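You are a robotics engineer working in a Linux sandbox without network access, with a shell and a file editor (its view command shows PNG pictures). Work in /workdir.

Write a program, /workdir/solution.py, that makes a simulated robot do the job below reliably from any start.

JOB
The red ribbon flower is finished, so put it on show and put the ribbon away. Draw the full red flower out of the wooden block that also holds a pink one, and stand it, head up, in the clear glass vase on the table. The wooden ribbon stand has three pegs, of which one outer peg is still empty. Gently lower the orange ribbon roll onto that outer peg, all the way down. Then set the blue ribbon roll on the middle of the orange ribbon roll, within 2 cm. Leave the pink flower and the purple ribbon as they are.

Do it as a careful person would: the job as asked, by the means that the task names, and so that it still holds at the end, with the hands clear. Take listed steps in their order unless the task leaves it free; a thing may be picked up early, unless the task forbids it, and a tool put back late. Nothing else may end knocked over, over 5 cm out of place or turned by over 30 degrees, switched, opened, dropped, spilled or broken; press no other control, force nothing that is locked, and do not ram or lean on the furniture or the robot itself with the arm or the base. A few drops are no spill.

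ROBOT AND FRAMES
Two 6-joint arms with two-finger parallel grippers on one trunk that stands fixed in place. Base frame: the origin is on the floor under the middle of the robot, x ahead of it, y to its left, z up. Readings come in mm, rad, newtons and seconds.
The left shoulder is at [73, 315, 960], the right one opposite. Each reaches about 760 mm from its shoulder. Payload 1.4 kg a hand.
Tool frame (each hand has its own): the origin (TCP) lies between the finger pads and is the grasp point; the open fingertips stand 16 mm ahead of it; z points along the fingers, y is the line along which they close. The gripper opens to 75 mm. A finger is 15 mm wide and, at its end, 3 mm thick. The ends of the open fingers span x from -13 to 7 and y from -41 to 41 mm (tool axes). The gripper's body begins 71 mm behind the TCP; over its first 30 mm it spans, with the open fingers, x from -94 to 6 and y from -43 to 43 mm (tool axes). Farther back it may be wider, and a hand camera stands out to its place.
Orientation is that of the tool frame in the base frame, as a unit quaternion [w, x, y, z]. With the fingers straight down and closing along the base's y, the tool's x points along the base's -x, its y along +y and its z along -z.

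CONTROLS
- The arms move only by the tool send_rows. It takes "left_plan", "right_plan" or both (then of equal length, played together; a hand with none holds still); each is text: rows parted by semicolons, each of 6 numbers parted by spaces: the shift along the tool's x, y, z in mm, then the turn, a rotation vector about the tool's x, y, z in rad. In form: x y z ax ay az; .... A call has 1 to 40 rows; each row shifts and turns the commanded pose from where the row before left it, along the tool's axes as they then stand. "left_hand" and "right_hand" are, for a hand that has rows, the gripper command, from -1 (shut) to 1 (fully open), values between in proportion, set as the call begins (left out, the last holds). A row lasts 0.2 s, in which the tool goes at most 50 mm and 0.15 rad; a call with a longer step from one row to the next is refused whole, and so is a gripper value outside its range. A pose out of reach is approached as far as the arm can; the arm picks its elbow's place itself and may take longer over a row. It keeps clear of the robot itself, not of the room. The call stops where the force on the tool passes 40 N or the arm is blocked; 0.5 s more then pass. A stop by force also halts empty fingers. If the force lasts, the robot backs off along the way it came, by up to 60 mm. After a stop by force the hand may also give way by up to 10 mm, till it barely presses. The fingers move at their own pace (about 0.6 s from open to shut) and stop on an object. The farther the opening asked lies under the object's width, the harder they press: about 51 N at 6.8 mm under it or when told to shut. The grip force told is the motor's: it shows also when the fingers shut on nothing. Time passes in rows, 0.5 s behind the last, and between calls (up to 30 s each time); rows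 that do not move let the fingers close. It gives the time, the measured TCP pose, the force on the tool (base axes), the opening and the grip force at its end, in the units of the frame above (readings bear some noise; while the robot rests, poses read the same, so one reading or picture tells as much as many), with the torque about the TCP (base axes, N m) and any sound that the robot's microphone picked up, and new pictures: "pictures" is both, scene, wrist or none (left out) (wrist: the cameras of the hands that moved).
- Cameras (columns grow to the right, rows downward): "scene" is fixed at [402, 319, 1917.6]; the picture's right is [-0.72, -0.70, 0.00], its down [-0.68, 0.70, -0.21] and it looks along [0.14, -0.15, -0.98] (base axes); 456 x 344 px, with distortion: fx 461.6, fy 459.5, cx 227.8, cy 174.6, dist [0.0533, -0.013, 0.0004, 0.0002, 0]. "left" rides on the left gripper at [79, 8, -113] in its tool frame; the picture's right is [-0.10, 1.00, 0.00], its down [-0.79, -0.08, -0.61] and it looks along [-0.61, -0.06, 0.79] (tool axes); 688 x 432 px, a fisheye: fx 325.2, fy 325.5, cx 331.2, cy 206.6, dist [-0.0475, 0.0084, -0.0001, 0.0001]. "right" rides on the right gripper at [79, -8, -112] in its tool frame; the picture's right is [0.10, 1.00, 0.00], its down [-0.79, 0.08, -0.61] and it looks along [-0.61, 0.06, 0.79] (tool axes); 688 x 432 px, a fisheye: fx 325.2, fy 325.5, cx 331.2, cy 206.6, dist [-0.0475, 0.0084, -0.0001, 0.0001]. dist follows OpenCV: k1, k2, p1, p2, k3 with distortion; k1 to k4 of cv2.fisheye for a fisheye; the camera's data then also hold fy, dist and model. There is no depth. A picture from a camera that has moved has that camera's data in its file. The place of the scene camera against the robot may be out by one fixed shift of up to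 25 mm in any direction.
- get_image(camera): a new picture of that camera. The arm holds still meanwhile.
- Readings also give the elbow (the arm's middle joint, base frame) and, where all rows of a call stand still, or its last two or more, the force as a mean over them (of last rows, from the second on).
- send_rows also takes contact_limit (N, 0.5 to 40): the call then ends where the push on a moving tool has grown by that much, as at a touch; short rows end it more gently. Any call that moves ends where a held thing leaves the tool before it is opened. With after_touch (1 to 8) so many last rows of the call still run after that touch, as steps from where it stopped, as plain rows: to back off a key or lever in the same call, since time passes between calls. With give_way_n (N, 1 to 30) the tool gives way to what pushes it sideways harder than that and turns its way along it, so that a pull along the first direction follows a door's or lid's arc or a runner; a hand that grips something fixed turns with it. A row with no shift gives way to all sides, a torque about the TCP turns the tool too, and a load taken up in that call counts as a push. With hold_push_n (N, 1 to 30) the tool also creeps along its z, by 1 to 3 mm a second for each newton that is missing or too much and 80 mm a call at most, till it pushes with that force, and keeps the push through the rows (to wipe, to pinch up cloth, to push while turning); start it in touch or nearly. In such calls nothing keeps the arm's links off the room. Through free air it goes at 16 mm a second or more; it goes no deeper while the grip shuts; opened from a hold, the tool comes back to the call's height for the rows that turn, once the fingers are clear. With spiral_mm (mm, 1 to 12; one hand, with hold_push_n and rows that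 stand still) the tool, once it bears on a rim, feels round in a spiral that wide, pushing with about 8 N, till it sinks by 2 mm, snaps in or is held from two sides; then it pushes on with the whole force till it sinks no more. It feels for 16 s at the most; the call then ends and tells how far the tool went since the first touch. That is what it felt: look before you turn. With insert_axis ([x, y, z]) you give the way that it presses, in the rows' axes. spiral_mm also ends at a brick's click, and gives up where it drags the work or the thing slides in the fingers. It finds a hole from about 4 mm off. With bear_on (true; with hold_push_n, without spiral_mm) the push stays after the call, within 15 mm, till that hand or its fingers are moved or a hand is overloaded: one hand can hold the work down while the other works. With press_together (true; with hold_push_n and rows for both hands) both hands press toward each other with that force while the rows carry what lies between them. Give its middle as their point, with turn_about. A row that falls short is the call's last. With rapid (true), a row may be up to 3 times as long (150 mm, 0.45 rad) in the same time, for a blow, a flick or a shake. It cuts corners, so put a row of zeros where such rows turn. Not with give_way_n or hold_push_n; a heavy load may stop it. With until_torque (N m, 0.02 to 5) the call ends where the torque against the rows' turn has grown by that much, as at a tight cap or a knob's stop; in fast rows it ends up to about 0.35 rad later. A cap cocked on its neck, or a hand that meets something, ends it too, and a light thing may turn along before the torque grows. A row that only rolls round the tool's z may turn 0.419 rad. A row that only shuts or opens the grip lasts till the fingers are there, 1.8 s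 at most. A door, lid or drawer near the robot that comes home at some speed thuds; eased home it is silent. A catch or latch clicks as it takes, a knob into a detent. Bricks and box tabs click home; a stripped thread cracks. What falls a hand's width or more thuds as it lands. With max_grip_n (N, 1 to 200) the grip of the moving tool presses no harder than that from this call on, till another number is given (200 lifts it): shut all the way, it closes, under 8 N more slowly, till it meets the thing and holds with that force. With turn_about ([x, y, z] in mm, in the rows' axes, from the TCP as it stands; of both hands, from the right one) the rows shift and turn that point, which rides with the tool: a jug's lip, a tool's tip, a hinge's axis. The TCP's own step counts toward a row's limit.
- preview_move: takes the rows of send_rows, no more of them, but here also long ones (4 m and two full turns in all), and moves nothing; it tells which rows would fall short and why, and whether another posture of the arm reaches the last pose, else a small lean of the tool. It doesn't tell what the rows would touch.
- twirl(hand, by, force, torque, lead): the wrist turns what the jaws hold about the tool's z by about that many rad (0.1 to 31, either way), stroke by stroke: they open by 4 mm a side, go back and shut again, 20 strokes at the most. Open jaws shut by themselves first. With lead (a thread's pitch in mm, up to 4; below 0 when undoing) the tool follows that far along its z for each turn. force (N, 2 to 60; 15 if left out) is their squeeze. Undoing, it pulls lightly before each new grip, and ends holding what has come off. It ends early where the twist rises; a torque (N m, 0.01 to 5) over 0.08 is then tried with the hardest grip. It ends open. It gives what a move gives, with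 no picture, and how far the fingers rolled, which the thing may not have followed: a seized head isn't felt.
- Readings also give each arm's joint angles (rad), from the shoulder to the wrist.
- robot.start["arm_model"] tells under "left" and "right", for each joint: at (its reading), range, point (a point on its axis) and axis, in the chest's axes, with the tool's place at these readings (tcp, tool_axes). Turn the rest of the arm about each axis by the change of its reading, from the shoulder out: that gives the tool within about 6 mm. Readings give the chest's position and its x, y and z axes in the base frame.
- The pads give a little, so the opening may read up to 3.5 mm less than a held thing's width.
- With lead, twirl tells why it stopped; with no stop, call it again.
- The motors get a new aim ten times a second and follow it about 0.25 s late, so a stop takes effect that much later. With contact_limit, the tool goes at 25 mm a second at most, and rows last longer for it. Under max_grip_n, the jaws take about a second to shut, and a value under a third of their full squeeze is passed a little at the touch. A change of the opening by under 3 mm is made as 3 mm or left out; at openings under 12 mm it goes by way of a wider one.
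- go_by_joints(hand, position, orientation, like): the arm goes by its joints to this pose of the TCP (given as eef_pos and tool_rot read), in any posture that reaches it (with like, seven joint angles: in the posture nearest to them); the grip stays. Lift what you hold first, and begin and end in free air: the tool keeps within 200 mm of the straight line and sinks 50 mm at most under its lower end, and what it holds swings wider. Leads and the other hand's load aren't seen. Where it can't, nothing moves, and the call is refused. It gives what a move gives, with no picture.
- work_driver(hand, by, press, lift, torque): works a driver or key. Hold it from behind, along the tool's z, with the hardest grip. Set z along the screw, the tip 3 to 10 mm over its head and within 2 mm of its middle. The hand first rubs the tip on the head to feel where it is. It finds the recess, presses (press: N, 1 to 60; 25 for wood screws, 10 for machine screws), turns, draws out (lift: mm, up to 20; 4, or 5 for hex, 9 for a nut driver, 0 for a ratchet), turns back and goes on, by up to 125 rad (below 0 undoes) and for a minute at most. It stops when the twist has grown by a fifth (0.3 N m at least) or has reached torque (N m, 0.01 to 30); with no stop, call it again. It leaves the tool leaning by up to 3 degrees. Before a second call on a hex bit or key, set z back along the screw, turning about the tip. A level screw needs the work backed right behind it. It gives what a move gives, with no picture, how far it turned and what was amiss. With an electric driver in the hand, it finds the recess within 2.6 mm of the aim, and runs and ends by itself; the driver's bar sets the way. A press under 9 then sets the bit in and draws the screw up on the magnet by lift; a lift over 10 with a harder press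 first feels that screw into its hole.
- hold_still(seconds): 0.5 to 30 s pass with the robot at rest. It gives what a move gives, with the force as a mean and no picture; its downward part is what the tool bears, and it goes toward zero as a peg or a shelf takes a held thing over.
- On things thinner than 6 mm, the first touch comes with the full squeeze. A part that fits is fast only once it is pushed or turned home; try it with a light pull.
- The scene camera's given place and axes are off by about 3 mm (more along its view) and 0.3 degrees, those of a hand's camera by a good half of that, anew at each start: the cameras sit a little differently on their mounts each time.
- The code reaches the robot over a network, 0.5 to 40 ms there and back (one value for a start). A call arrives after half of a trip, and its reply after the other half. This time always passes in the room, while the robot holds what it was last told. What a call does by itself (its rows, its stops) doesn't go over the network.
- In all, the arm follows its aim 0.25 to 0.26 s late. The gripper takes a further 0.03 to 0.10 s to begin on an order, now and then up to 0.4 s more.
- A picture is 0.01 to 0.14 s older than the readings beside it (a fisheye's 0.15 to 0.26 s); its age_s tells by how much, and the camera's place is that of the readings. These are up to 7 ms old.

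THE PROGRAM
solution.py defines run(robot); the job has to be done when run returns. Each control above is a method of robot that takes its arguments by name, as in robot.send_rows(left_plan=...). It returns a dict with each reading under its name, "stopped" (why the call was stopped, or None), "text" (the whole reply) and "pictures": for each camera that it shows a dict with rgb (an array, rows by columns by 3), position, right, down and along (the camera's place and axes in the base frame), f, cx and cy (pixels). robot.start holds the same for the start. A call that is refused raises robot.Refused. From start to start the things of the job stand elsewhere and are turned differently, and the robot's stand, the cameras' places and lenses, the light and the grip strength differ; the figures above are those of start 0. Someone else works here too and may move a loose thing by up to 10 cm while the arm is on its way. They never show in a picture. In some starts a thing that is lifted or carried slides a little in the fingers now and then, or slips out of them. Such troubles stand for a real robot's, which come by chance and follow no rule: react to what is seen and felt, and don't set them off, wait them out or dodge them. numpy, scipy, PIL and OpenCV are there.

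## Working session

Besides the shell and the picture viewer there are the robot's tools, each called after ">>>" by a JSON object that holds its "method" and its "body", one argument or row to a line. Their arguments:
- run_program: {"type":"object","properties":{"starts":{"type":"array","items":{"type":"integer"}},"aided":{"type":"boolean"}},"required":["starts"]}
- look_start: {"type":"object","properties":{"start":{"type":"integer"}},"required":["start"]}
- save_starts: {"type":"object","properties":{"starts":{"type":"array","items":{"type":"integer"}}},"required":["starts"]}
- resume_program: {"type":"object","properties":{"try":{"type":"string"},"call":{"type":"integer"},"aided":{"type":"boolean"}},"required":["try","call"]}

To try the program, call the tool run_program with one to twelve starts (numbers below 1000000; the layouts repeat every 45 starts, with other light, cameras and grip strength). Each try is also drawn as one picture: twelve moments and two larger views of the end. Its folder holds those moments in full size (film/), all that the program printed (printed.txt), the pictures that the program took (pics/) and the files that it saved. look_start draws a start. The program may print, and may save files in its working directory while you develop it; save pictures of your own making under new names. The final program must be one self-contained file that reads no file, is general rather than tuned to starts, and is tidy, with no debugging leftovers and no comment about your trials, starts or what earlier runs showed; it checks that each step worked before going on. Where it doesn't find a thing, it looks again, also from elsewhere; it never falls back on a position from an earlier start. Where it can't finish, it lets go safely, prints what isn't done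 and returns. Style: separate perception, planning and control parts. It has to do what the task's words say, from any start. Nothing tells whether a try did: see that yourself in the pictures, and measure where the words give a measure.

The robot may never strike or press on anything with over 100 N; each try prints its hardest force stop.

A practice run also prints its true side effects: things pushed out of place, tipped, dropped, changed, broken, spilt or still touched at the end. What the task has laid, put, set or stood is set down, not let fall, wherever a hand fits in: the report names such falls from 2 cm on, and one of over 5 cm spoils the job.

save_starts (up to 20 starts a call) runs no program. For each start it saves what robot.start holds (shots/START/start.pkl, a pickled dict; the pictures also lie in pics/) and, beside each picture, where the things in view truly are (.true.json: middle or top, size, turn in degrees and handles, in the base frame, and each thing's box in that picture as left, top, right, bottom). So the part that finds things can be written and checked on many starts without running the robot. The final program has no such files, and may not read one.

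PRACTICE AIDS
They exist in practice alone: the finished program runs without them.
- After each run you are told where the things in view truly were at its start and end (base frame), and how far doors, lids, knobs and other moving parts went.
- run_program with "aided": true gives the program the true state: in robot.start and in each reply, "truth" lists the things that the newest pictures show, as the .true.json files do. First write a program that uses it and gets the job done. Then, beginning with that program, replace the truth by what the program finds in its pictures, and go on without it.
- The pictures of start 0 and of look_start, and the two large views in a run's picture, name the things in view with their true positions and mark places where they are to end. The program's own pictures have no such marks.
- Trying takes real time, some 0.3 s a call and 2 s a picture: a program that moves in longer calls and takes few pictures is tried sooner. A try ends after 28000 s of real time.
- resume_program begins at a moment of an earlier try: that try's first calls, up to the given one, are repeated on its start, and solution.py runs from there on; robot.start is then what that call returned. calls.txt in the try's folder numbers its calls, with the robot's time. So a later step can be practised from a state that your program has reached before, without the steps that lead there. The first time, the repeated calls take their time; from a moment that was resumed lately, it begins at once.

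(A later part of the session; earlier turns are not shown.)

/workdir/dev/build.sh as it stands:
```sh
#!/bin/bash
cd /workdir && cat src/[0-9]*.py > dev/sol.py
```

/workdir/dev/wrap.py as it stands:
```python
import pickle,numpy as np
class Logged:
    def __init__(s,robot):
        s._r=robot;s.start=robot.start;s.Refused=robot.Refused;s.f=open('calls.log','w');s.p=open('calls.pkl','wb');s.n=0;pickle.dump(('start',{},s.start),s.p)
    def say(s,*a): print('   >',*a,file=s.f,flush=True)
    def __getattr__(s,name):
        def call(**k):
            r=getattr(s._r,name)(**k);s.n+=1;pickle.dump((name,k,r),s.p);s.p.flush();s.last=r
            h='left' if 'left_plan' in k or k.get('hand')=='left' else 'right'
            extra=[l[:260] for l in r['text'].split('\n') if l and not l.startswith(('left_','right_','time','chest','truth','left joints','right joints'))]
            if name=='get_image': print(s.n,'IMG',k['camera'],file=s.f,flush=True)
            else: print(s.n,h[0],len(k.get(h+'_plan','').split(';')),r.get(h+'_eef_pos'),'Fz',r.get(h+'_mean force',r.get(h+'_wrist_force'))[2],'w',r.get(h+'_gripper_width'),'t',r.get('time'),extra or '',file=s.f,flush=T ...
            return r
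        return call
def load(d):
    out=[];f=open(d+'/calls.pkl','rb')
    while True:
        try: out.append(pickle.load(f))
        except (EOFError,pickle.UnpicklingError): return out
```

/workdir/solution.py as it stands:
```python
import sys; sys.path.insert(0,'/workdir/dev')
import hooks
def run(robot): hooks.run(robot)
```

```bash
cd /workdir && cat src/40_job.py
```

```text
# ----------------------------------------------------------------------------
# The job: what is known of the table, and the ways across it
# ----------------------------------------------------------------------------

PARKED = {side: Pose(np.array([230.0, 480.0 * sign, 1020.0]), tool_axes(sign * np.pi / 4, 0))
          for side, sign in (("left", 1), ("right", -1))}
CLEAR_OF_TABLE = 990.0
LOOKOUTS = [("right", (480, -300)), ("right", (480, -50)), ("left", (480, 130)), ("left", (500, 380))]


def shifted(place, by):
    return Pose(place.at + by, place.axes) if isinstance(place, Pose) else place + by


class Table:
    """Both arms and the places of the things."""

    def __init__(self, robot):
        self.robot = robot
        self.hands = {side: Hand(robot, side) for side in SHOULDERS}
        self.things, self.taken_at, self.in_place = {}, {}, set()
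        self.scene_shift = None

    @property
    def arms(self):
        return {side: hand.arm for side, hand in self.hands.items()}

    def clear_view(self):
        """Park the arms before anything is known of the table: straight up, with the fingers drawn in."""
        for hand in self.hands.values():
            hand.grip(15)
            hand.nudge(UP * max(CLEAR_OF_TABLE - hand.aim.at[2], 0), step=TRAVEL)
            hand.follow(sweep(hand.arm, hand.aim, PARKED[hand.side], TRAVEL))
            hand.grip(FULL_OPENING)

    def travel(self, hand, goal, without=()):
        for _ in range(3):
            path = route(hand.arm, hand.aim, goal, obstacles(self.things, without), TRAVEL, hand.opening, hand.load)
            if hand.follow(path):
                return
            if hand.reply["stopped"]:
                raise Trouble(f"the {hand.side} arm was stopped on its way")
            if np.linalg.norm(hand.pose.at - goal.at) < 20:
                return
        raise Trouble(f"the {hand.side} arm does not get there")

    def park(self, but=None):
        for side, hand in self.hands.items():
            if hand is not but and np.linalg.norm(hand.aim.at - PARKED[side].at) > 30:
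                self.travel(hand, PARKED[side])

    def look_at(self, hand, target, distance, dips, azimuth):
        self.travel(hand, plan_look(hand.arm, target, distance, dips, azimuth, obstacles(self.things), hand.load))
        return hand.look()

    def scene(self):
        self.park()
        view = View(self.robot.get_image(camera="scene")["pictures"]["scene"])
        if self.scene_shift is not None:
            view.origin = view.origin + self.scene_shift
        return view

    def look_round(self, *needed):
        """Find these things afresh: with the scene camera, else with the hands' cameras from above."""
        missing = set(needed)
        for lookout in [None, None] + LOOKOUTS:
            if lookout is None:
                found = survey(self.scene())
            else:
                hand, target = self.hands[lookout[0]], at_height(lookout[1], TABLE_Z)
                self.park(but=hand)
                seen = survey(self.look_at(hand, target, 380, (65, 55, 45), bearing(hand.arm, target)))
                found = {name: seen[name] for name in missing & set(seen) if level_distance(position(seen[name]), target) < 240}
            held = {hand.holding for hand in self.hands.values()}
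            self.things.update({name: found[name] for name in set(found) - self.in_place - held})
            missing -= set(found)
            if not missing:
                return
        raise Trouble("cannot find: " + ", ".join(sorted(missing)))

    def measured(self, name, pose):
        """Note a pose that a hand's camera showed; the first one tells how far the scene camera is out."""
        by = at_height(pose.at - self.things[name].at, 0)
        if self.scene_shift is None and np.linalg.norm(by) < 40:
            self.scene_shift = by
            self.things.update({other: shifted(place, by) for other, place in self.things.items()})
        self.things[name] = on_table(pose)

    def take(self, hand, name, load, grip):
        hand.holding, hand.load = name, load
        self.taken_at[name] = grip
        del self.things[name]

    def holder(self, name):
        return next((hand for hand in self.hands.values() if hand.holding == name), None)


# ----------------------------------------------------------------------------
# The job: the flower
# ----------------------------------------------------------------------------

def locate_stem(table, hand):
    """Two points of the red flower's stem, found over the block's hole."""
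    things = table.things
    target = (things["red"] + things["block"].at) / 2 + UP * BLOCK_HEIGHT
    view = table.look_at(hand, target, 290, (17, 22, 28, 35), plan_stem_grip(hand.arm, things).azimuth)
    block = fit_near(view, things["block"], block_outline, 22)
    if block.support < 0.5:
        raise Trouble("the block is not where it was")
    block = hand.level(view, block, 0.008, things["block"].axes[:, 0])
    to_hole = block.axes[:, 0] * HOLE_PITCH * np.sign(block.axes[:, 0] @ (things["red"] - things["pink"]))
    hole = block.at + to_hole
    stem = find_stem(view, hole + UP * (BLOCK_HEIGHT + 5), hole + UP * STEM_LENGTH, 13)
    if stem is None:
        raise Trouble("the red flower's stem is not seen")
    table.measured("block", block)
    things.update(red=at_height(stem[1], TABLE_Z), pink=at_height(block.at - to_hole, TABLE_Z))
    return stem


def holds_flower(hand):
    ends = (hand.pose.at + hand.pose.axes @ [down, 0, STEM_AHEAD] for down in (15, 70))
    return hand.width > 0.3 and find_stem(hand.look(), *ends, 8) is not None


def draw_flower(table, hand):
    """Take the stem so that it comes upright in its hole, and draw it out."""
    low, high = locate_stem(table, hand)
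    plan = plan_stem_grip(hand.arm, table.things)

    def approach(share):
        in_hole = low - (high - low) * 20 / (high - low)[2]
        point = at_height(in_hole, TABLE_Z + FOOT_HEIGHT + STEM_GRIP)
        return station(point, plan.azimuth, plan.tilt, STEM_AHEAD + STEM_APPROACH * share, 0, plan.swerve * share)

    hand.grip(STEM_OPENING)
    table.travel(hand, approach(1))
    try:
        hand.settle(approach(1), 4)
        for share, tolerance in ((0.45, 2.5), (0.15, 1.5), (0, 1.2), (-0.14, 1.5), (-0.26, 1.5)):
            stem = find_stem(hand.look(), low, high, 22 + 50 * max(share, 0))
            if stem is None:
                raise Trouble("the red flower's stem is not where it was")
            low, high = stem
            hand.settle(approach(share), tolerance)
            if share <= 0:
                hand.grip(0)
                if holds_flower(hand):
                    break
                hand.grip(STEM_OPENING)
        else:
            raise Trouble("the fingers do not meet the stem")
        hand.nudge(UP * (STEM_DRAW + 10), step=SLOW)
        if not holds_flower(hand):
            raise Trouble("the fingers lost the stem")
    except Trouble:
        hand.grip(STEM_OPENING)
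        hand.nudge(approach(1).at - approach(0).at)
        raise
    table.take(hand, "red", flower_load(), approach(0))


def locate_rim(table, hand, tilt):
    """The middle of the vase's rim, seen from above."""
    for attempt in range(3):
        if attempt:
            table.look_round("vase")
        guess = table.things["vase"]
        azimuth = plan_vase_entry(hand.arm, tilt, table.things).azimuth
        view = table.look_at(hand, guess + UP * VASE_HEIGHT, 240, (45, 40, 35, 30), azimuth)
        found = find_vase(view, guess, 130)
        vase = fit_near(view, Pose(guess if found is None else found, np.eye(3)), rim_outline, 8)
        if vase.support > 0.5:
            vase = hand.level(view, vase, 0.025)
            rim = vase.at + vase.axes[:, 2] * VASE_HEIGHT
            table.things["vase"] = at_height(rim, TABLE_Z)
            return rim
    raise Trouble("the vase is not seen")


def stand_flower(table, hand):
    """Lower the flower, leaning away from the hand, till it stands on the vase's floor."""
    def entry(up):
        return station(rim, azimuth, tilt, -VASE_AHEAD - 0.1 * up, up)

    tilt, rim = np.arccos(-table.taken_at["red"].axes[2, 2]) - VASE_LEAN, None
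    for _ in range(4):
        last_rim, rim = rim, locate_rim(table, hand, tilt)
        azimuth = plan_vase_entry(hand.arm, tilt, table.things).azimuth
        table.travel(hand, entry(VASE_HOVER))
        hand.settle(entry(VASE_HOVER), 5)
        if not holds_flower(hand):
            raise Trouble("the flower has slipped out of the fingers")
        if any(hand.nudge(entry(24).at - hand.pose.at, step=SLOW, contact_limit=9) for _ in range(3)):
            seen = find_glass(hand.look(), rim)
            if seen is not None or (last_rim is not None and level_distance(last_rim, rim) < 8):
                rim = rim if seen is None else seen
                break
        hand.nudge(entry(VASE_HOVER + 20).at - hand.pose.at)
    else:
        raise Trouble("the stem does not go into the vase")
    hand.settle(entry(14), 3, step=SLOW)
    for _ in range(3):
        if hand.pose.at[2] > rim[2] + 4:
            hand.nudge(0.8 * (entry(2).at - hand.pose.at), step=2)
    hand.release(20)
    hand.nudge(UP * (max(hand.lag, 0) + 12), step=8)
    hand.nudge(UP * 5 - hand.pose.axes[:, 2] * 70)
    table.things["red"] = table.things["vase"] + heading(azimuth) * LEANING_HEAD[0]


def flower_is_in_vase(table):
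    """The scene camera tells whether the head is by the vase, and a hand's camera whether it is above the rim."""
    things = table.things
    head = find_head_over_vase(table.scene(), things["vase"])
    if head is None:
        return False
    things["red"] = head
    hand = min(table.hands.values(), key=lambda hand: level_distance(hand.arm.shoulder, head))
    view = table.look_at(hand, head + UP * LEANING_HEAD[1], 300, (10, 18, 26), bearing(hand.arm, head))
    return find_head_over_vase(view, things["vase"]) is not None


def show_flower(table):
    hand = table.holder("red")
    if hand is None:
        if "red" in table.taken_at and flower_is_in_vase(table):
            return
        table.look_round("red", "pink", "block", "vase")
        hand = table.hands[plan_flower(table.arms, table.things)]
        table.park(but=hand)
        draw_flower(table, hand)
    stand_flower(table, hand)
    if find_head_over_vase(hand.look(), table.things["vase"]) is None:
        raise Trouble("the flower is not seen standing in the vase")


# ----------------------------------------------------------------------------
# The job: the rolls
# ----------------------------------------------------------------------------

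ROLL_FORCE = 20
ALL_ROUND = np.radians(np.arange(0, 360, 40))
# Where the hole is tried, in mm ahead and to the left of where it is seen, when the roll comes to rest on the peg.
PEG_SEARCH = [(0, 0), (0, 0), (-2, 0), (2, 0), (-4, 0), (4, 0), (-1, 1.7), (-1, -1.7), (1, 1.7), (1, -1.7)]


def rolls_under(name):
    return 1 if name == "blue" else 0


def resting_place(name):
    """Of the roll's underside, in the stand's frame."""
    return np.array([-PEG_PITCH, 0, STAND_HEIGHT + rolls_under(name) * ROLLS["orange"].height])


def see_stand(table, hand, view, name, spread, facing=None):
    """The stand's pose in this view, or None."""
    stand = fit_near(view, table.things["stand"], lambda eye: stand_outline(eye, rolls_under(name)), spread)
    if stand.support < 0.35:
        return None
    stand = hand.level(view, stand, 0.008, facing)
    table.measured("stand", stand)
    return stand


def locate_stand(table, hand, name, tilt):
    """Look at the stand from near where the hand will be; returns that view."""
    for attempt in range(3):
        if attempt:
            table.look_round("stand")
        azimuth = plan_threading(hand.arm, tilt, name, table.things).azimuth
        view = table.look_at(hand, peg_foot(table.things["stand"], -0.6) + UP * 25, 270, (38, 32, 26), azimuth)
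        if see_stand(table, hand, view, name, 20, table.things["stand"].axes[:, 0]):
            return view
    raise Trouble("the ribbon stand is not seen")


def see_roll(table, hand, view, name, guess=None):
    """The pose of the roll that lies on the table."""
    fits = [] if guess is None else [fit_roll(view, name, guess, (0,))]
    if not fits or fits[0].support < 0.55:
        at = find_roll(view, name, near=table.things[name], span=160)
        fits += [] if at is None else [fit_roll(view, name, Pose(at, np.eye(3)), ALL_ROUND)]
    roll = max(fits, key=lambda fit: fit.support, default=None)
    if roll is None or roll.support < 0.4:
        raise Trouble(f"the {name} roll is not where it was")
    roll = hand.level(view, roll, 0.02)
    table.things[name] = at_height(roll.at, TABLE_Z)
    return roll


def pick_roll(table, hand, name, tilt):
    """Take the roll by its sides and lift it; returns its pose in the tool's frame."""
    def approach(back, up):
        return station(roll.at + UP * ROLL_GRIP, azimuth, tilt, ROLL_AHEAD + back, up)

    azimuth = plan_roll_grip(hand.arm, tilt, name, table.things).azimuth
    hand.grip(FULL_OPENING)
    roll = see_roll(table, hand, table.look_at(hand, table.things[name] + UP * 12, 220, (42, 35, 28), azimuth), name)
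    for _ in range(4):
        planned_for = roll.at
        azimuth = plan_roll_grip(hand.arm, tilt, name, table.things, roll).azimuth
        table.travel(hand, approach(12, 50))
        for back, up, tolerance in ((4, 28, 3), (0, 11, 2), (0, 0, 1.3)):
            roll = see_roll(table, hand, hand.look(), name, roll)
            if level_distance(roll.at, planned_for) > 20:
                break
            hand.settle(approach(back, up), tolerance, step=8)
        else:
            break
    else:
        raise Trouble(f"the {name} roll does not stay in place")
    hand.grip(0, ROLL_FORCE)
    grip, held = hand.pose, relative(roll, hand.pose)
    if holds_roll(hand, name):
        hand.nudge(UP * 55, step=8)
    if not holds_roll(hand, name):
        hand.grip(FULL_OPENING)
        raise Trouble(f"the fingers missed the {name} roll")
    table.take(hand, name, roll_load(tilt), grip)
    return see_held_roll(hand, hand.look(), name, Pose(held.at * [1, 0, 1], held.axes))


def holds_roll(hand, name):
    return abs(hand.width - 2 * ROLLS[name].radius) < 7


def see_held_roll(hand, view, name, held, on_peg=False):
    """The roll's pose in the tool's frame.  On the peg it cannot have gone far, even if it shows badly."""
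    if not holds_roll(hand, name):
        raise Trouble(f"the {name} roll has slipped out of the fingers")
    roll = fit_held_roll(view, name, carried(held, hand.pose), hand.pose.axes[:, 1])
    if roll.support > 0.42:
        return relative(roll, hand.pose)
    if on_peg:
        return held
    raise Trouble(f"the {name} roll is not seen well in the fingers")


class Threading:
    """Brings a held roll down its peg, steered by pictures that show both."""

    def __init__(self, table, hand, name, held):
        self.table, self.hand, self.name, self.held = table, hand, name, held
        self.stand = table.things["stand"]

    def measure(self, spread=0):
        """Look; False if the stand is not seen."""
        view = self.hand.look()
        stand = see_stand(self.table, self.hand, view, self.name, spread)
        self.held = see_held_roll(self.hand, view, self.name, self.held, self.height < PEG_TOP - 15)
        self.stand = stand or self.stand
        return stand is not None

    @property
    def height(self):
        """Of the roll's underside over the table."""
        return relative(carried(self.held, self.hand.pose), self.stand).at[2]

    def errors(self, offset=(0, 0)):
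        """The level shift and the turn that bring the roll's hole in line with the peg."""
        roll, left = carried(self.held, self.hand.pose), self.hand.pose.axes[:, 1]
        on_axis = peg_foot(self.stand) + self.stand.axes[:, 2] * (self.height - STAND_HEIGHT)
        shift = on_axis - roll.at + offset[0] * np.cross(left, UP) + offset[1] * left
        return at_height(shift, 0), np.cross(roll.axes[:, 2], self.stand.axes[:, 2])

    def come_over_peg(self, tilt):
        for _ in range(3):
            azimuth = plan_threading(self.hand.arm, tilt, self.name, self.table.things).azimuth
            axes = tool_axes(azimuth, tilt)
            axes = turn(np.cross(axes @ self.held.axes[:, 2], UP)) @ axes
            top = at_height(peg_foot(self.table.things["stand"]), TABLE_Z + PEG_TOP + HOVER)
            self.table.travel(self.hand, Pose(top - axes @ self.held.at, axes))
            if self.measure(12):
                return
            locate_stand(self.table, self.hand, self.name, tilt)
        raise Trouble("the peg is not seen under the roll")

    def line_up(self, offset):
        """Bring the roll to just over the peg's top, with its hole in line."""
        for attempt in range(8):
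            gap, (shift, by) = self.height - PEG_TOP, self.errors(offset)
            askew = np.linalg.norm(by) > 0.025
            if np.linalg.norm(shift) < 0.55 + 0.1 * attempt and 2 < gap < 10 and not (askew and attempt < 3):
                return
            self.hand.hop(0.9 * shift + UP * (6 - gap), by * 0.8 * askew)
            self.measure()

    def slide_down(self, offset):
        """Lower the roll along the peg till it rests; False if it is held up on the way, as the tool's lag tells."""
        free_lag = self.hand.lag
        for _ in range(30):
            before, (shift, by), pressed = self.height, self.errors(offset), self.hand.lag - free_lag
            left = before - resting_place(self.name)[2]
            if left < 0.8 or (left < 4 and pressed > 4):
                return True
            if pressed > (3.5 if before > PEG_TOP - 1.5 else 9):
                break
            down = min(left - 3, 6 if before > PEG_TOP - 4 else 12) if left > 6 else min(left + 0.5, 3)
            self.hand.nudge(0.5 * shift - UP * down, by * 0.5 * (np.linalg.norm(by) > 0.035), 3)
            self.measure()
            if before - self.height > 0.75 * down:
                free_lag = max(free_lag, self.hand.lag)
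        return False

    def lift_off(self):
        self.hand.nudge(UP * (PEG_TOP + HOVER + 6 - self.height + max(self.hand.lag, 0)), step=8)

    def run(self, tilt):
        self.come_over_peg(tilt)
        try:
            for offset in PEG_SEARCH:
                self.line_up(offset)
                if self.slide_down(offset):
                    return
                self.lift_off()
                self.measure(8)
        except Trouble:
            self.lift_off()
            raise
        raise Trouble(f"the {self.name} roll does not go down the peg")


def rests_on_peg(view, name, stand):
    expected = carried(Pose(resting_place(name), np.eye(3)), stand)
    seen = fit_roll(view, name, expected, ALL_ROUND)
    return seen.support > 0.35 and np.linalg.norm(seen.at - expected.at) < 7


def put_roll_away(table, name):
    table.look_round(name, *{"stand"} - set(table.things))
    side, tilt = plan_roll(table.arms, name, table.things)
    hand = table.hands[side]
    table.park(but=hand)
    view = locate_stand(table, hand, name, tilt)
    if level_distance(table.things[name], peg_foot(table.things["stand"])) > 25:
        threading = Threading(table, hand, name, pick_roll(table, hand, name, tilt))
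        threading.run(tilt)
        hand.release(FULL_OPENING)
        hand.nudge(UP * 25 - hand.pose.axes[:, 2] * 45)
        view = hand.look()
        see_stand(table, hand, view, name, 0)
    if not rests_on_peg(view, name, table.things["stand"]):
        raise Trouble(f"the {name} roll is not seen resting on the peg")


# ----------------------------------------------------------------------------
# The job: its steps, and what happens when one goes wrong
# ----------------------------------------------------------------------------

TRIES = 4


def set_down(table, hand):
    """Put a roll back where it was taken from, or lay the flower on a free spot."""
    if hand.width > 0.3:
        spot = plan_lay_down(hand.arm, table.things) if hand.holding == "red" else table.taken_at[hand.holding]
        table.travel(hand, Pose(spot.at + UP * 50, spot.axes))
        hand.touch_down(spot.at[2])
        hand.release(FULL_OPENING)
        hand.nudge(UP * 60)
    else:
        hand.release(FULL_OPENING)


def free_hands(table, keep=None):
    for hand in table.hands.values():
        if hand.holding and (hand.holding != keep or hand.width <= 0.3):
            set_down(table, hand)


def succeeds(table, step, keep=None):
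    """Try a step afresh till it works.  Between the tries, only the thing to keep stays in the hand."""
    for _ in range(TRIES):
        try:
            free_hands(table, keep)
            step(table)
            return True
        except Trouble as trouble:
            print("Trouble:", trouble)
    return False


def run(robot):
    table = Table(robot)
    succeeds(table, Table.clear_view)
    if succeeds(table, show_flower, keep="red"):
        table.in_place |= {"red", "vase"}
    else:
        print("Not done: the red flower is not in the vase.")
    if not succeeds(table, partial(put_roll_away, name="orange")):
        print("Not done: the orange and the blue roll are not on the peg.")
    elif not succeeds(table, partial(put_roll_away, name="blue")):
        print("Not done: the blue roll is not on the orange one.")
    succeeds(table, Table.park)
```

```bash
cd /workdir && export OMP_NUM_THREADS=1 && dev/build.sh && python dev/slides.py $(ls runs|grep 031) 2>&1 | tail -40; cat dev/slides.py | head -50
```

```text
031_start116 4/0 2/3 1/8 ... 3 1
031_start116 7/0 -0/-1 -2/2 -6/5 -17/6 -29/6 -39/7 ... 10 -78
031_start116 5/0 -3/-1 -5/2 -15/4 -27/4 -41/2 -50/3 ... 12 -53
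031_start135 7/0 3/1 -0/4 -0/9 ... 4 -0
031_start135 4/0 2/3 -0/7 ... 3 -0
031_start135 4/0 -2/0 -10/-2 -23/-3 -32/0 -46/-1 -57/-1 ... 10 -78
031_start135 7/0 1/-1 1/5 ... 3 1
031_start135 3/0 1/3 1/9 ... 3 1
031_start135 9/0 2/-1 -2/1 -11/-2 -24/-3 -35/-2 -45/-1 ... 12 -52
031_start141 10/0 2/-2 -8/-6 -16/-5 -31/-6 -43/-5 -50/-1 ... 10 -78
031_start141 9/0 3/0 -4/-1 -17/-1 -27/1 -42/-2 -50/-1 ... 12 -53
031_start225 6/0 -2/1 -8/2 -19/1 -30/3 -42/2 -52/5 ... 11 -78
031_start225 6/0 6/6 ... 2 6
031_start225 9/0 -0/-1 -6/-0 -16/2 -30/-0 -39/2 -52/1 ... 12 -53
031_start90 6/0 2/2 0/5 ... 3 0
031_start90 5/0 3/3 -4/3 -10/2 -20/4 -33/3 -45/4 ... 10 -78
031_start90 5/0 3/4 ... 2 3
031_start90 4/0 -1/0 -5/3 -17/2 -31/0 -42/1 -52/-0 ... 11 -53
031_start96 7/0 1/0 1/5 ... 3 1
031_start96 8/0 4/2 -3/1 -9/1 -18/4 -32/2 -44/2 ... 11 -78
031_start96 6/0 1/1 1/7 ... 3 1
031_start96 7/0 -1/-1 -10/-4 -18/-1 -29/-1 -46/-5 -50/-4 ... 12 -52
import sys,re
for run in sys.argv[1:]:
    seq=None;last=None
    for l in open(f'/workdir/runs/{run}/calls.log'):
        if ' M h' in l:
            h=float(l.split()[3]);lag=float(re.search(r'lag \[(.*?)\]',l)[1].split()[2]);last=h,lag
            if seq is not None: seq.append(last)
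        elif '==' in l or 'TROUBLE' in l or 'survey' in l:
            if seq: print(run,' '.join('%.0f/%.0f'%(h,g-seq[0][1]) for h,g in seq[:7]),'...',len(seq),'%.0f'%seq[-1][0])
            seq=[last] if 'slide_down' in l else None
    if seq: print(run,' '.join('%.0f/%.0f'%(h,g-seq[0][1]) for h,g in seq[:7]),'...',len(seq),'%.0f'%seq[-1][0])
```

```bash
cd /workdir && cat dev/hooks.py dev/lg.sh dev/faults.py; ls runs/031_start116 runs/031_start116/* | head -30
```

```text
import sol,numpy as np,traceback
from wrap import Logged
np.set_printoptions(precision=1,suppress=True,linewidth=200)
def install(say):
    D=np.degrees
    def show(x):
        if isinstance(x,sol.Fit): return 'at %s lean %s yaw %.0f sup %.2f'%(x.at,D(x.axes[:2,2]),D(np.arctan2(*x.axes[1::-1,0])),x.support)
        if isinstance(x,sol.Pose): return '%s yaw %.0f'%(x.at,D(np.arctan2(*x.axes[1::-1,0])))
        if isinstance(x,dict): return ' '.join(k+show(v) for k,v in x.items())
        return str(x)
    def wrap(o,n,pre=False):
        f=getattr(o,n)
        def g(*a,**k):
            if pre: say('==',n,*[x for x in a if isinstance(x,(str,tuple)) and not isinstance(x,sol.Pose)])
            r=f(*a,**k)
            if not pre: say(n,show(r))
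            return r
        setattr(o,n,g)
    for n in 'survey fit_near fit_held_roll fit_roll find_stem find_glass find_head_over_vase rests_on_peg plan_flower plan_roll'.split(): wrap(sol,n)
    for n in 'draw_flower locate_rim stand_flower locate_stand pick_roll'.split(): wrap(sol,n,True)
    for n in 'come_over_peg line_up slide_down lift_off'.split(): wrap(sol.Threading,n,True)
    m=sol.Threading.measure
    def measure(s,*a):
        r=m(s,*a);sh,by=s.errors();say('M h %.1f'%(s.height-sol.PEG_TOP),'shift',sh[:2],'by',D(by)[:2],'lag',s.hand.pose.at-s.hand.aim.at,'held',s.held.at);return r
    sol.Threading.measure=measure
    lv=sol.Hand.level
    def level(s,*a):
        r=lv(s,*a);say('offs',D(s.arm.offsets));return r
    sol.Hand.level=level
    ti=sol.Trouble.__init__
    def init(s,*a): say('TROUBLE',*a);Exception.__init__(s,*a)
    sol.Trouble.__init__=init
def run(robot):
    r=Logged(robot);install(r.say);import faults;faults.install(sol,r);sol.run(r)
#!/bin/bash
# lg.sh run from_pattern nlines [skip]
sed -n "/$2/,\$p" /workdir/runs/$1/calls.log | grep -v -e IMG | tail -n +${4:-1} | head -$3 | cut -c1-${W:-140}
"""dev only: opens the fingers for a moment in the middle of a move, as a stand-in for a slip"""
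import json,os,numpy as np
def layout_of(start):
    from truth import layout
    v=[t for t in start.get('truth',[]) if 'vase' in t['name']]
    if not v: return None
    P=np.array([t['centre'][:2] for t in start['truth'] if 'centre' in t])
    return min(range(45),key=lambda s:sum(np.linalg.norm(P-layout(s)[n][:2],axis=1).min() for n in('vase','orange','blue','red')))
def install(sol,r):
    F=json.load(open('/workdir/dev/faults.json')).get(str(layout_of(r.start)),[])
    if not F: return
    r.say('FAULTS',F);send=sol.Hand._send;count={}
    def _send(s,poses,still,**o):
        name={True:'red',False:None}[0.3<s.width<4 and s.opening==0] or ('orange' if 50<s.width<54.8 and s.opening==0 else 'blue' if 54.8<=s.width<60 and s.opening==0 else None)
        if name and len(poses)>1:
            count[name]=count.get(name,0)+1
            for f in F:
                if f[0]==name and f[1]==count[name]:
                    F.remove(f);k=max(1,int(len(poses)*f[2]));r.say('FAULT',f)
                    send(s,poses[:k],0,**o)
                    op=30 if name=='red' else 75
                    send(s,[],f[3] if len(f)>3 else 4,**{s.side+'_hand':2*op/75-1});send(s,[],4,**{s.side+'_hand':-1})
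                    if f[2]<1: s.reply['stopped']='held thing left the tool';return False
                    return True
        return send(s,poses,still,**o)
    sol.Hand._send=_send
runs/031_start116/calls.log
runs/031_start116/calls.pkl
runs/031_start116/calls.txt
runs/031_start116/film.png
runs/031_start116/printed.txt
runs/031_start116/solution.py

runs/031_start116:
calls.log
calls.pkl
calls.txt
film
film.png
pics
printed.txt
solution.py

runs/031_start116/film:
00_0s.png
01_16s.png
02_36s.png
03_54s.png
04_79s.png
05_94s.png
06_113s.png
07_142s.png
08_173s.png
09_193s.png
10_232s.png
11_260s.png
```

```bash
cd /workdir && W=170 dev/lg.sh 031_start116 come_over_peg 90 | grep -v -e offs -e fit_held; cat runs/031_start116/printed.txt
```

```text
   > == come_over_peg
62 r 13 [676.7, -61.7, 909.5] Fz 0.8 w 52.8 t 108.1 
   > fit_near at [685.1  25.4 762.8] lean [-0.2 -0.1] yaw 90 sup 0.82
   > M h 24.7 shift [-1.1  1.4] by [0.3 0.1] lag [ 0.4 -0.3  3.4] held [13.6 -0.1 20.4]
   > == line_up (0, 0)
64 r 16 [673.9, -58.2, 890.5] Fz 1.4 w 52.8 t 112.8 
   > fit_near at [686.7  22.  760.8] lean [ 0. -0.] yaw 90 sup 0.82
   > M h 6.3 shift [ 4.  -4.8] by [ 0.5 -0.6] lag [-1.5  1.8  3.1] held [13.5  0.1 20. ]
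66 r 17 [677.4, -63.6, 891.0] Fz 0.3 w 52.8 t 118.0 
   > fit_near at [686.3  22.3 760.3] lean [0.1 0. ] yaw 90 sup 0.82
   > M h 6.6 shift [1.1 0.7] by [ 0.5 -0.7] lag [-1.6  0.8  3.9] held [14.1  0.7 19.7]
68 r 18 [678.5, -62.7, 888.8] Fz 1.3 w 52.8 t 122.4 
   > fit_near at [686.6  22.  760.5] lean [0.1 0.1] yaw 90 sup 0.83
   > M h 4.2 shift [-0.1 -0.2] by [ 0.4 -0.7] lag [-1.5  1.1  2.3] held [14.   0.2 19.9]
   > == slide_down (0, 0)
70 r 4 [679.8, -62.9, 886.0] Fz 1.6 w 52.8 t 124.2 
   > fit_near at [686.4  22.5 760.1] lean [ 0. -0.] yaw 90 sup 0.82
   > M h 1.9 shift [-2.  -0.1] by [ 0.2 -0.4] lag [-0.2  1.   5.4] held [13.5  0.4 20.2]
72 r 4 [682.7, -61.8, 885.0] Fz 3.1 w 52.8 t 125.9 
   > fit_near at [688.4  23.3 760. ] lean [-0.3 -0.2] yaw 90 sup 0.82
   > M h 1.2 shift [-3.  -0.7] by [0.  0.4] lag [ 3.8  2.2 10.3] held [13.8  0.4 20. ]
   > == lift_off
74 r 6 [679.7, -63.3, 922.1] Fz 0.5 w 52.8 t 127.9 
   > fit_near at [688.   22.2 760. ] lean [0.1 0.1] yaw 90 sup 0.81
   > M h 37.7 shift [-0.4  0.5] by [0.  0.1] lag [1.1 0.8 8.4] held [13.3  0.2 19.9]
   > == line_up (0, 0)
76 r 17 [677.4, -63.3, 885.0] Fz -0.3 w 52.8 t 132.7 
   > fit_near at [688.2  22.8 759.3] lean [-0.3 -0.1] yaw 90 sup 0.82
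   > M h 1.6 shift [2.2 0.7] by [ 0.5 -1. ] lag [-1.2  0.2  3.2] held [13.4  0.3 20.3]
78 r 19 [678.9, -62.0, 887.8] Fz 2.0 w 52.8 t 137.4 
   > fit_near at [688.4  22.3 759.8] lean [-0.1 -0. ] yaw 90 sup 0.81
   > M h 3.2 shift [ 0.6 -0.5] by [ 0.5 -1.1] lag [-1.6  0.9  1.6] held [13.5  0.1 20.7]
80 r 19 [680.1, -62.6, 891.2] Fz 1.3 w 52.8 t 142.0 
   > fit_near at [688.5  22.1 759.9] lean [0.1 0. ] yaw 90 sup 0.82
   > M h 6.7 shift [0.1 0.2] by [ 0.5 -0.9] lag [-1.   0.8  2.2] held [13.6 -0.  20.1]
   > == slide_down (0, 0)
82 r 4 [679.2, -63.4, 883.8] Fz 1.4 w 52.8 t 143.6 
   > fit_near at [688.7  22.7 759.6] lean [-0.2 -0.1] yaw 90 sup 0.82
   > M h -0.3 shift [1.4 1. ] by [ 0.6 -1.5] lag [-2.  -0.1  0.8] held [13.7  0.3 20.3]
84 r 4 [679.7, -63.0, 881.6] Fz 0.7 w 52.8 t 145.3 
   > fit_near at [689.3  22.9 759.3] lean [-0.  -0.1] yaw 91 sup 0.81
   > M h -2.4 shift [1.5 1.1] by [ 0.6 -1.2] lag [-2.2 -0.2  4.6] held [13.5  0.1 20.5]
86 r 4 [680.6, -62.8, 878.3] Fz 1.6 w 52.8 t 146.9 
   > fit_near at [689.8  23.  759.4] lean [0.2 0. ] yaw 91 sup 0.80
   > M h -5.5 shift [1.3 1. ] by [ 0.4 -0.8] lag [-2.1 -0.6  7.3] held [13.   0.3 20.5]
88 r 6 [682.6, -62.1, 866.7] Fz 1.2 w 52.8 t 148.9 
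   > fit_near at [691.2  24.1 759.9] lean [-0.  -0.1] yaw 91 sup 0.76
   > M h -17.1 shift [1.2 0.9] by [ 0.3 -0.5] lag [-0.8 -0.3  7.7] held [13.   0.4 20.6]
90 r 6 [683.8, -61.1, 855.1] Fz 1.6 w 52.8 t 151.0 
   > fit_near at [691.6  24.4 760.1] lean [0.2 0. ] yaw 92 sup 0.74
   > M h -29.0 shift [1.2 0.8] by [ 0.3 -0.4] lag [-0.2  0.2  8.1] held [13.3  0.2 20.2]
92 r 6 [684.5, -60.7, 844.7] Fz 1.7 w 52.8 t 153.8 
   > fit_near at [691.9  25.  759.9] lean [0.2 0.1] yaw 92 sup 0.74
   > M h -39.3 shift [1.2 0.8] by [ 0.2 -0.2] lag [-0.2  0.1  9.7] held [13.4  0.2 20.5]
94 r 6 [684.8, -59.9, 829.8] Fz 1.8 w 52.8 t 156.7 
   > fit_near at [691.5  25.6 758.7] lean [0.2 0.1] yaw 92 sup 0.69
```

```bash
cd /workdir && W=170 dev/lg.sh 031_start116 come_over_peg 260 90 | grep -v -e offs -e fit_held | cut -c1-130
```

```text
   > M h -52.7 shift [1.5 0.9] by [ 0.3 -0.4] lag [-0.6  0.5  6.8] held [13.7  0.1 20.1]
96 r 6 [685.8, -59.9, 818.1] Fz 2.1 w 52.8 t 159.6 
   > fit_near at [691.9  26.  759.2] lean [0.1 0.1] yaw 92 sup 0.64
   > M h -64.1 shift [1.6 0.9] by [ 0.3 -0.5] lag [-0.4 -0.   7.1] held [13.9  0.4 19.8]
98 r 5 [686.2, -59.3, 806.8] Fz 1.3 w 52.8 t 162.2 
   > fit_near at [692.4  26.4 762.3] lean [-0.2 -0. ] yaw 92 sup 0.62
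   > M h -77.7 shift [0.2 0.3] by [ 0.3 -0.2] lag [-0.7  0.1  7.2] held [12.8  0.1 20.8]
100 r 5 [686.2, -59.3, 806.6] Fz 1.3 w 74.9 t 164.5 
101 r 6 [653.8, -72.4, 844.0] Fz -1.0 w 74.9 t 166.2 
   > fit_near at [693.   25.5 761.9] lean [-0.  0.] yaw 92 sup 0.69
   > fit_roll at [696.1 -59.9 777.8] lean [-0.1 -0.2] yaw 118 sup 0.83
   > rests_on_peg True
103 r 26 [233.8, -486.1, 1019.3] Fz 0.9 w 74.9 t 172.7 
   > survey orange[690. -48. 760.] blue[560.  42. 760.] vase[568. 166. 760.] pink[514. 390. 760.] purple[674. 120. 760.] stand[679
   > plan_roll ('right', np.float64(0.8726646259971648))
   > == locate_stand blue
105 r 23 [591.2, -53.3, 918.5] Fz 1.2 w 74.9 t 180.7 
   > fit_near at [693.4  27.5 760.3] lean [-0.1 -0.1] yaw 92 sup 0.84
   > == pick_roll blue
107 r 5 [590.7, -52.9, 917.9] Fz 0.81 w 74.9 t 183.0 
108 r 5 [525.9, 22.9, 869.2] Fz 0.3 w 74.9 t 184.6 
   > fit_roll at [567.5  32.3 758.4] lean [-0.1 -0.3] yaw 161 sup 0.92
110 r 5 [547.3, 25.9, 831.4] Fz -1.4 w 74.9 t 186.6 
   > fit_roll at [568.6  30.5 761.2] lean [-0.4 -0.4] yaw 162 sup 0.91
112 r 3 [556.5, 28.1, 835.6] Fz 2.1 w 74.9 t 188.0 
113 r 3 [555.8, 27.4, 816.9] Fz 3.2 w 74.9 t 189.1 
   > fit_roll at [569.7  31.  760.3] lean [-0.2 -0.3] yaw 162 sup 0.93
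115 r 3 [561.3, 29.6, 802.0] Fz 0.9 w 74.9 t 190.4 
   > fit_roll at [568.8  30.1 760.3] lean [ 0.2 -0.1] yaw 161 sup 0.83
117 r 3 [565.4, 32.6, 799.0] Fz 1.9 w 74.9 t 191.8 
118 r 3 [559.8, 30.2, 790.8] Fz 1.8 w 74.9 t 192.9 
119 r 5 [558.5, 29.6, 789.5] Fz 1.63 w 55.6 t 195.4 
120 r 8 [553.1, 25.5, 825.4] Fz -2.0 w 55.6 t 197.6 
   > == come_over_peg
122 r 11 [686.7, -56.6, 911.7] Fz -1.1 w 55.6 t 200.5 
   > fit_near at [693.   24.5 759.7] lean [0.2 0.3] yaw 92 sup 0.75
   > M h 27.5 shift [-0.5 -4. ] by [-0.2  0.6] lag [0.3 1.8 3.4] held [12.5  0.4 20.4]
   > == line_up (0, 0)
124 r 16 [684.4, -60.0, 890.0] Fz 1.2 w 55.6 t 205.3 
   > fit_near at [693.3  24.8 760. ] lean [-0.   0.1] yaw 92 sup 0.76
   > M h 6.3 shift [ 2.4 -1. ] by [0.  0.1] lag [-1.7  1.9  3.3] held [12.5  0.4 20.4]
126 r 17 [686.4, -62.2, 884.4] Fz 1.2 w 55.6 t 209.5 
   > fit_near at [693.3  25.5 760.2] lean [-0.1 -0.1] yaw 92 sup 0.75
   > M h 0.6 shift [0.7 1.5] by [ 0.2 -0.4] lag [-1.9  0.6 -2. ] held [12.6  0.7 20.4]
128 r 19 [687.7, -60.6, 895.4] Fz 1.8 w 55.6 t 214.1 
   > fit_near at [692.6  24.6 760.2] lean [0.3 0.2] yaw 92 sup 0.75
   > M h 10.7 shift [-1.4 -0.2] by [-0.2  0.5] lag [-1.1  0.9  3.6] held [12.7  0.5 20.6]
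130 r 18 [684.8, -61.9, 885.1] Fz -0.5 w 55.6 t 218.5 
   > fit_near at [693.   25.2 760.5] lean [-0.1 -0.1] yaw 92 sup 0.76
   > M h 1.4 shift [2.  0.9] by [ 0.3 -0.4] lag [-2.8 -0.3 -1.9] held [12.5  0.6 20.3]
132 r 19 [687.8, -60.1, 893.4] Fz 1.9 w 55.6 t 223.2 
   > fit_near at [692.9  25.2 760.4] lean [-0.1 -0. ] yaw 92 sup 0.76
   > M h 9.7 shift [-1.4 -0.9] by [ 0.2 -0.2] lag [-1.5  0.7  1.7] held [12.3  0.6 20.2]
134 r 18 [687.8, -60.0, 895.6] Fz 1.4 w 55.6 t 227.7 
   > fit_near at [692.4  24.9 759.9] lean [0.2 0.1] yaw 92 sup 0.73
   > M h 11.5 shift [-1.7 -1.2] by [-0.1  0.7] lag [-0.2  1.6  7.5] held [12.7  0.8 20.5]
136 r 18 [685.7, -61.6, 888.4] Fz 1.8 w 55.6 t 232.1 
   > fit_near at [692.7  25.1 760. ] lean [-0.1 -0.1] yaw 92 sup 0.76
   > M h 4.9 shift [0.3 0.6] by [0.1 0.4] lag [-0.8  1.1  5.8] held [12.6  0.3 20.4]
   > == slide_down (0, 0)
138 r 4 [685.5, -61.9, 881.4] Fz 0.9 w 55.6 t 233.8 
   > fit_near at [692.8  25.1 760.2] lean [-0.1 -0.1] yaw 92 sup 0.74
   > M h -2.7 shift [0.9 0.8] by [0.1 0.2] lag [-1.1  0.4  4.8] held [12.8  0.6 20.5]
140 r 4 [686.4, -61.5, 878.3] Fz 1.6 w 55.6 t 235.4 
   > fit_near at [692.5  24.9 759.1] lean [-0. -0.] yaw 92 sup 0.72
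   > M h -4.9 shift [-0.4  0.4] by [0.  0.5] lag [-0.7  0.4  7.7] held [12.7  0.5 20.5]
142 r 6 [687.3, -60.8, 867.9] Fz 1.6 w 55.6 t 237.4 
   > fit_near at [692.9  25.3 759.7] lean [-0. -0.] yaw 92 sup 0.67
   > M h -15.1 shift [-0.8  0.1] by [0.  0.5] lag [0.3 0.9 9.3] held [12.3  0.5 20.2]
144 r 6 [687.1, -60.9, 856.7] Fz 1.1 w 55.6 t 239.5 
   > fit_near at [692.7  25.3 759.7] lean [0.1 0. ] yaw 92 sup 0.66
   > M h -26.8 shift [-0.5  0.2] by [-0.1  0.9] lag [ 0.5  0.7 10.1] held [12.7  0.6 20.5]
146 r 6 [686.6, -61.1, 842.3] Fz 0.5 w 55.6 t 241.5 
   > fit_near at [692.6  25.3 760.1] lean [0.1 0. ] yaw 92 sup 0.63
   > M h -41.3 shift [0.  0.4] by [0.1 0.6] lag [0.1 0.3 7.7] held [12.6  0.7 20.4]
148 r 5 [687.3, -60.9, 833.4] Fz 1.7 w 55.6 t 243.4 
   > fit_near at [692.4  25.5 760.2] lean [0.1 0.1] yaw 92 sup 0.68
   > M h -50.4 shift [-0.7  0.1] by [-0.2  0.7] lag [0.8 0.3 8.5] held [12.7  0.9 20.5]
150 r 3 [687.0, -60.1, 830.1] Fz 2.5 w 55.6 t 244.8 
   > fit_near at [692.1  26.1 759.9] lean [0.1 0.1] yaw 92 sup 0.68
   > M h -53.1 shift [-0.7  0.1] by [-0.2  0.9] lag [0.8 1.  8.2] held [12.5  0.7 20.4]
152 r 2 [688.6, -59.8, 831.0] Fz 2.0 w 55.6 t 246.1 
   > fit_near at [693.2  26.3 760.5] lean [0. 0.] yaw 93 sup 0.66
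   > M h -53.0 shift [-1.1 -0.1] by [-0.4  1.4] lag [ 2.8  1.3 10.4] held [12.8  0.5 20.6]
154 r 2 [688.6, -59.9, 830.8] Fz 2.1 w 55.6 t 247.3 
   > fit_near at [693.2  26.2 760.2] lean [0. 0.] yaw 93 sup 0.67
   > M h -53.0 shift [-1.1 -0.1] by [-0.4  1.4] lag [ 3.4  1.3 11.7] held [12.8  0.5 20.6]
156 r 2 [689.8, -59.4, 831.1] Fz 2.4 w 55.6 t 248.7 
   > fit_near at [694.2  27.  760.2] lean [0.1 0. ] yaw 93 sup 0.66
   > M h -52.7 shift [-0.9  0.1] by [-0.5  1.8] lag [ 5.2  1.9 13.5] held [12.9  0.6 20.7]
158 r 2 [691.0, -58.6, 831.3] Fz 2.9 w 55.6 t 249.9 
   > fit_near at [694.9  27.8 760.4] lean [0. 0.] yaw 93 sup 0.67
   > M h -52.6 shift [-1.2 -0.1] by [-0.8  2.4] lag [ 6.9  2.7 15.4] held [12.9  0.6 20.6]
160 r 5 [691.2, -58.4, 831.9] Fz 0.35 w 74.9 t 252.4 
161 r 6 [648.1, -73.9, 856.9] Fz -1.4 w 74.9 t 254.1 
   > fit_near at [695.1  28.7 761.3] lean [-0.1  0. ] yaw 93 sup 0.68
   > fit_roll at [699.7 -56.6 802.6] lean [-0.4 -0.1] yaw -28 sup 0.83
   > rests_on_peg True
163 r 24 [230.8, -483.9, 1017.3] Fz -0.3 w 74.9 t 260.2 
```

```bash
cd /workdir && export OMP_NUM_THREADS=1 && dev/build.sh && python dev/replay.py 028_start84 2>&1 | tail -3; cp -r src src_031; cat src/[0-9]*.py > solution.py; python -c "import ast;ast.parse(open('solution.py').read());print('ok')"; wc solution.py
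```

```text
replayed 142 of 142
ok
 1606  9348 75599 solution.py
```

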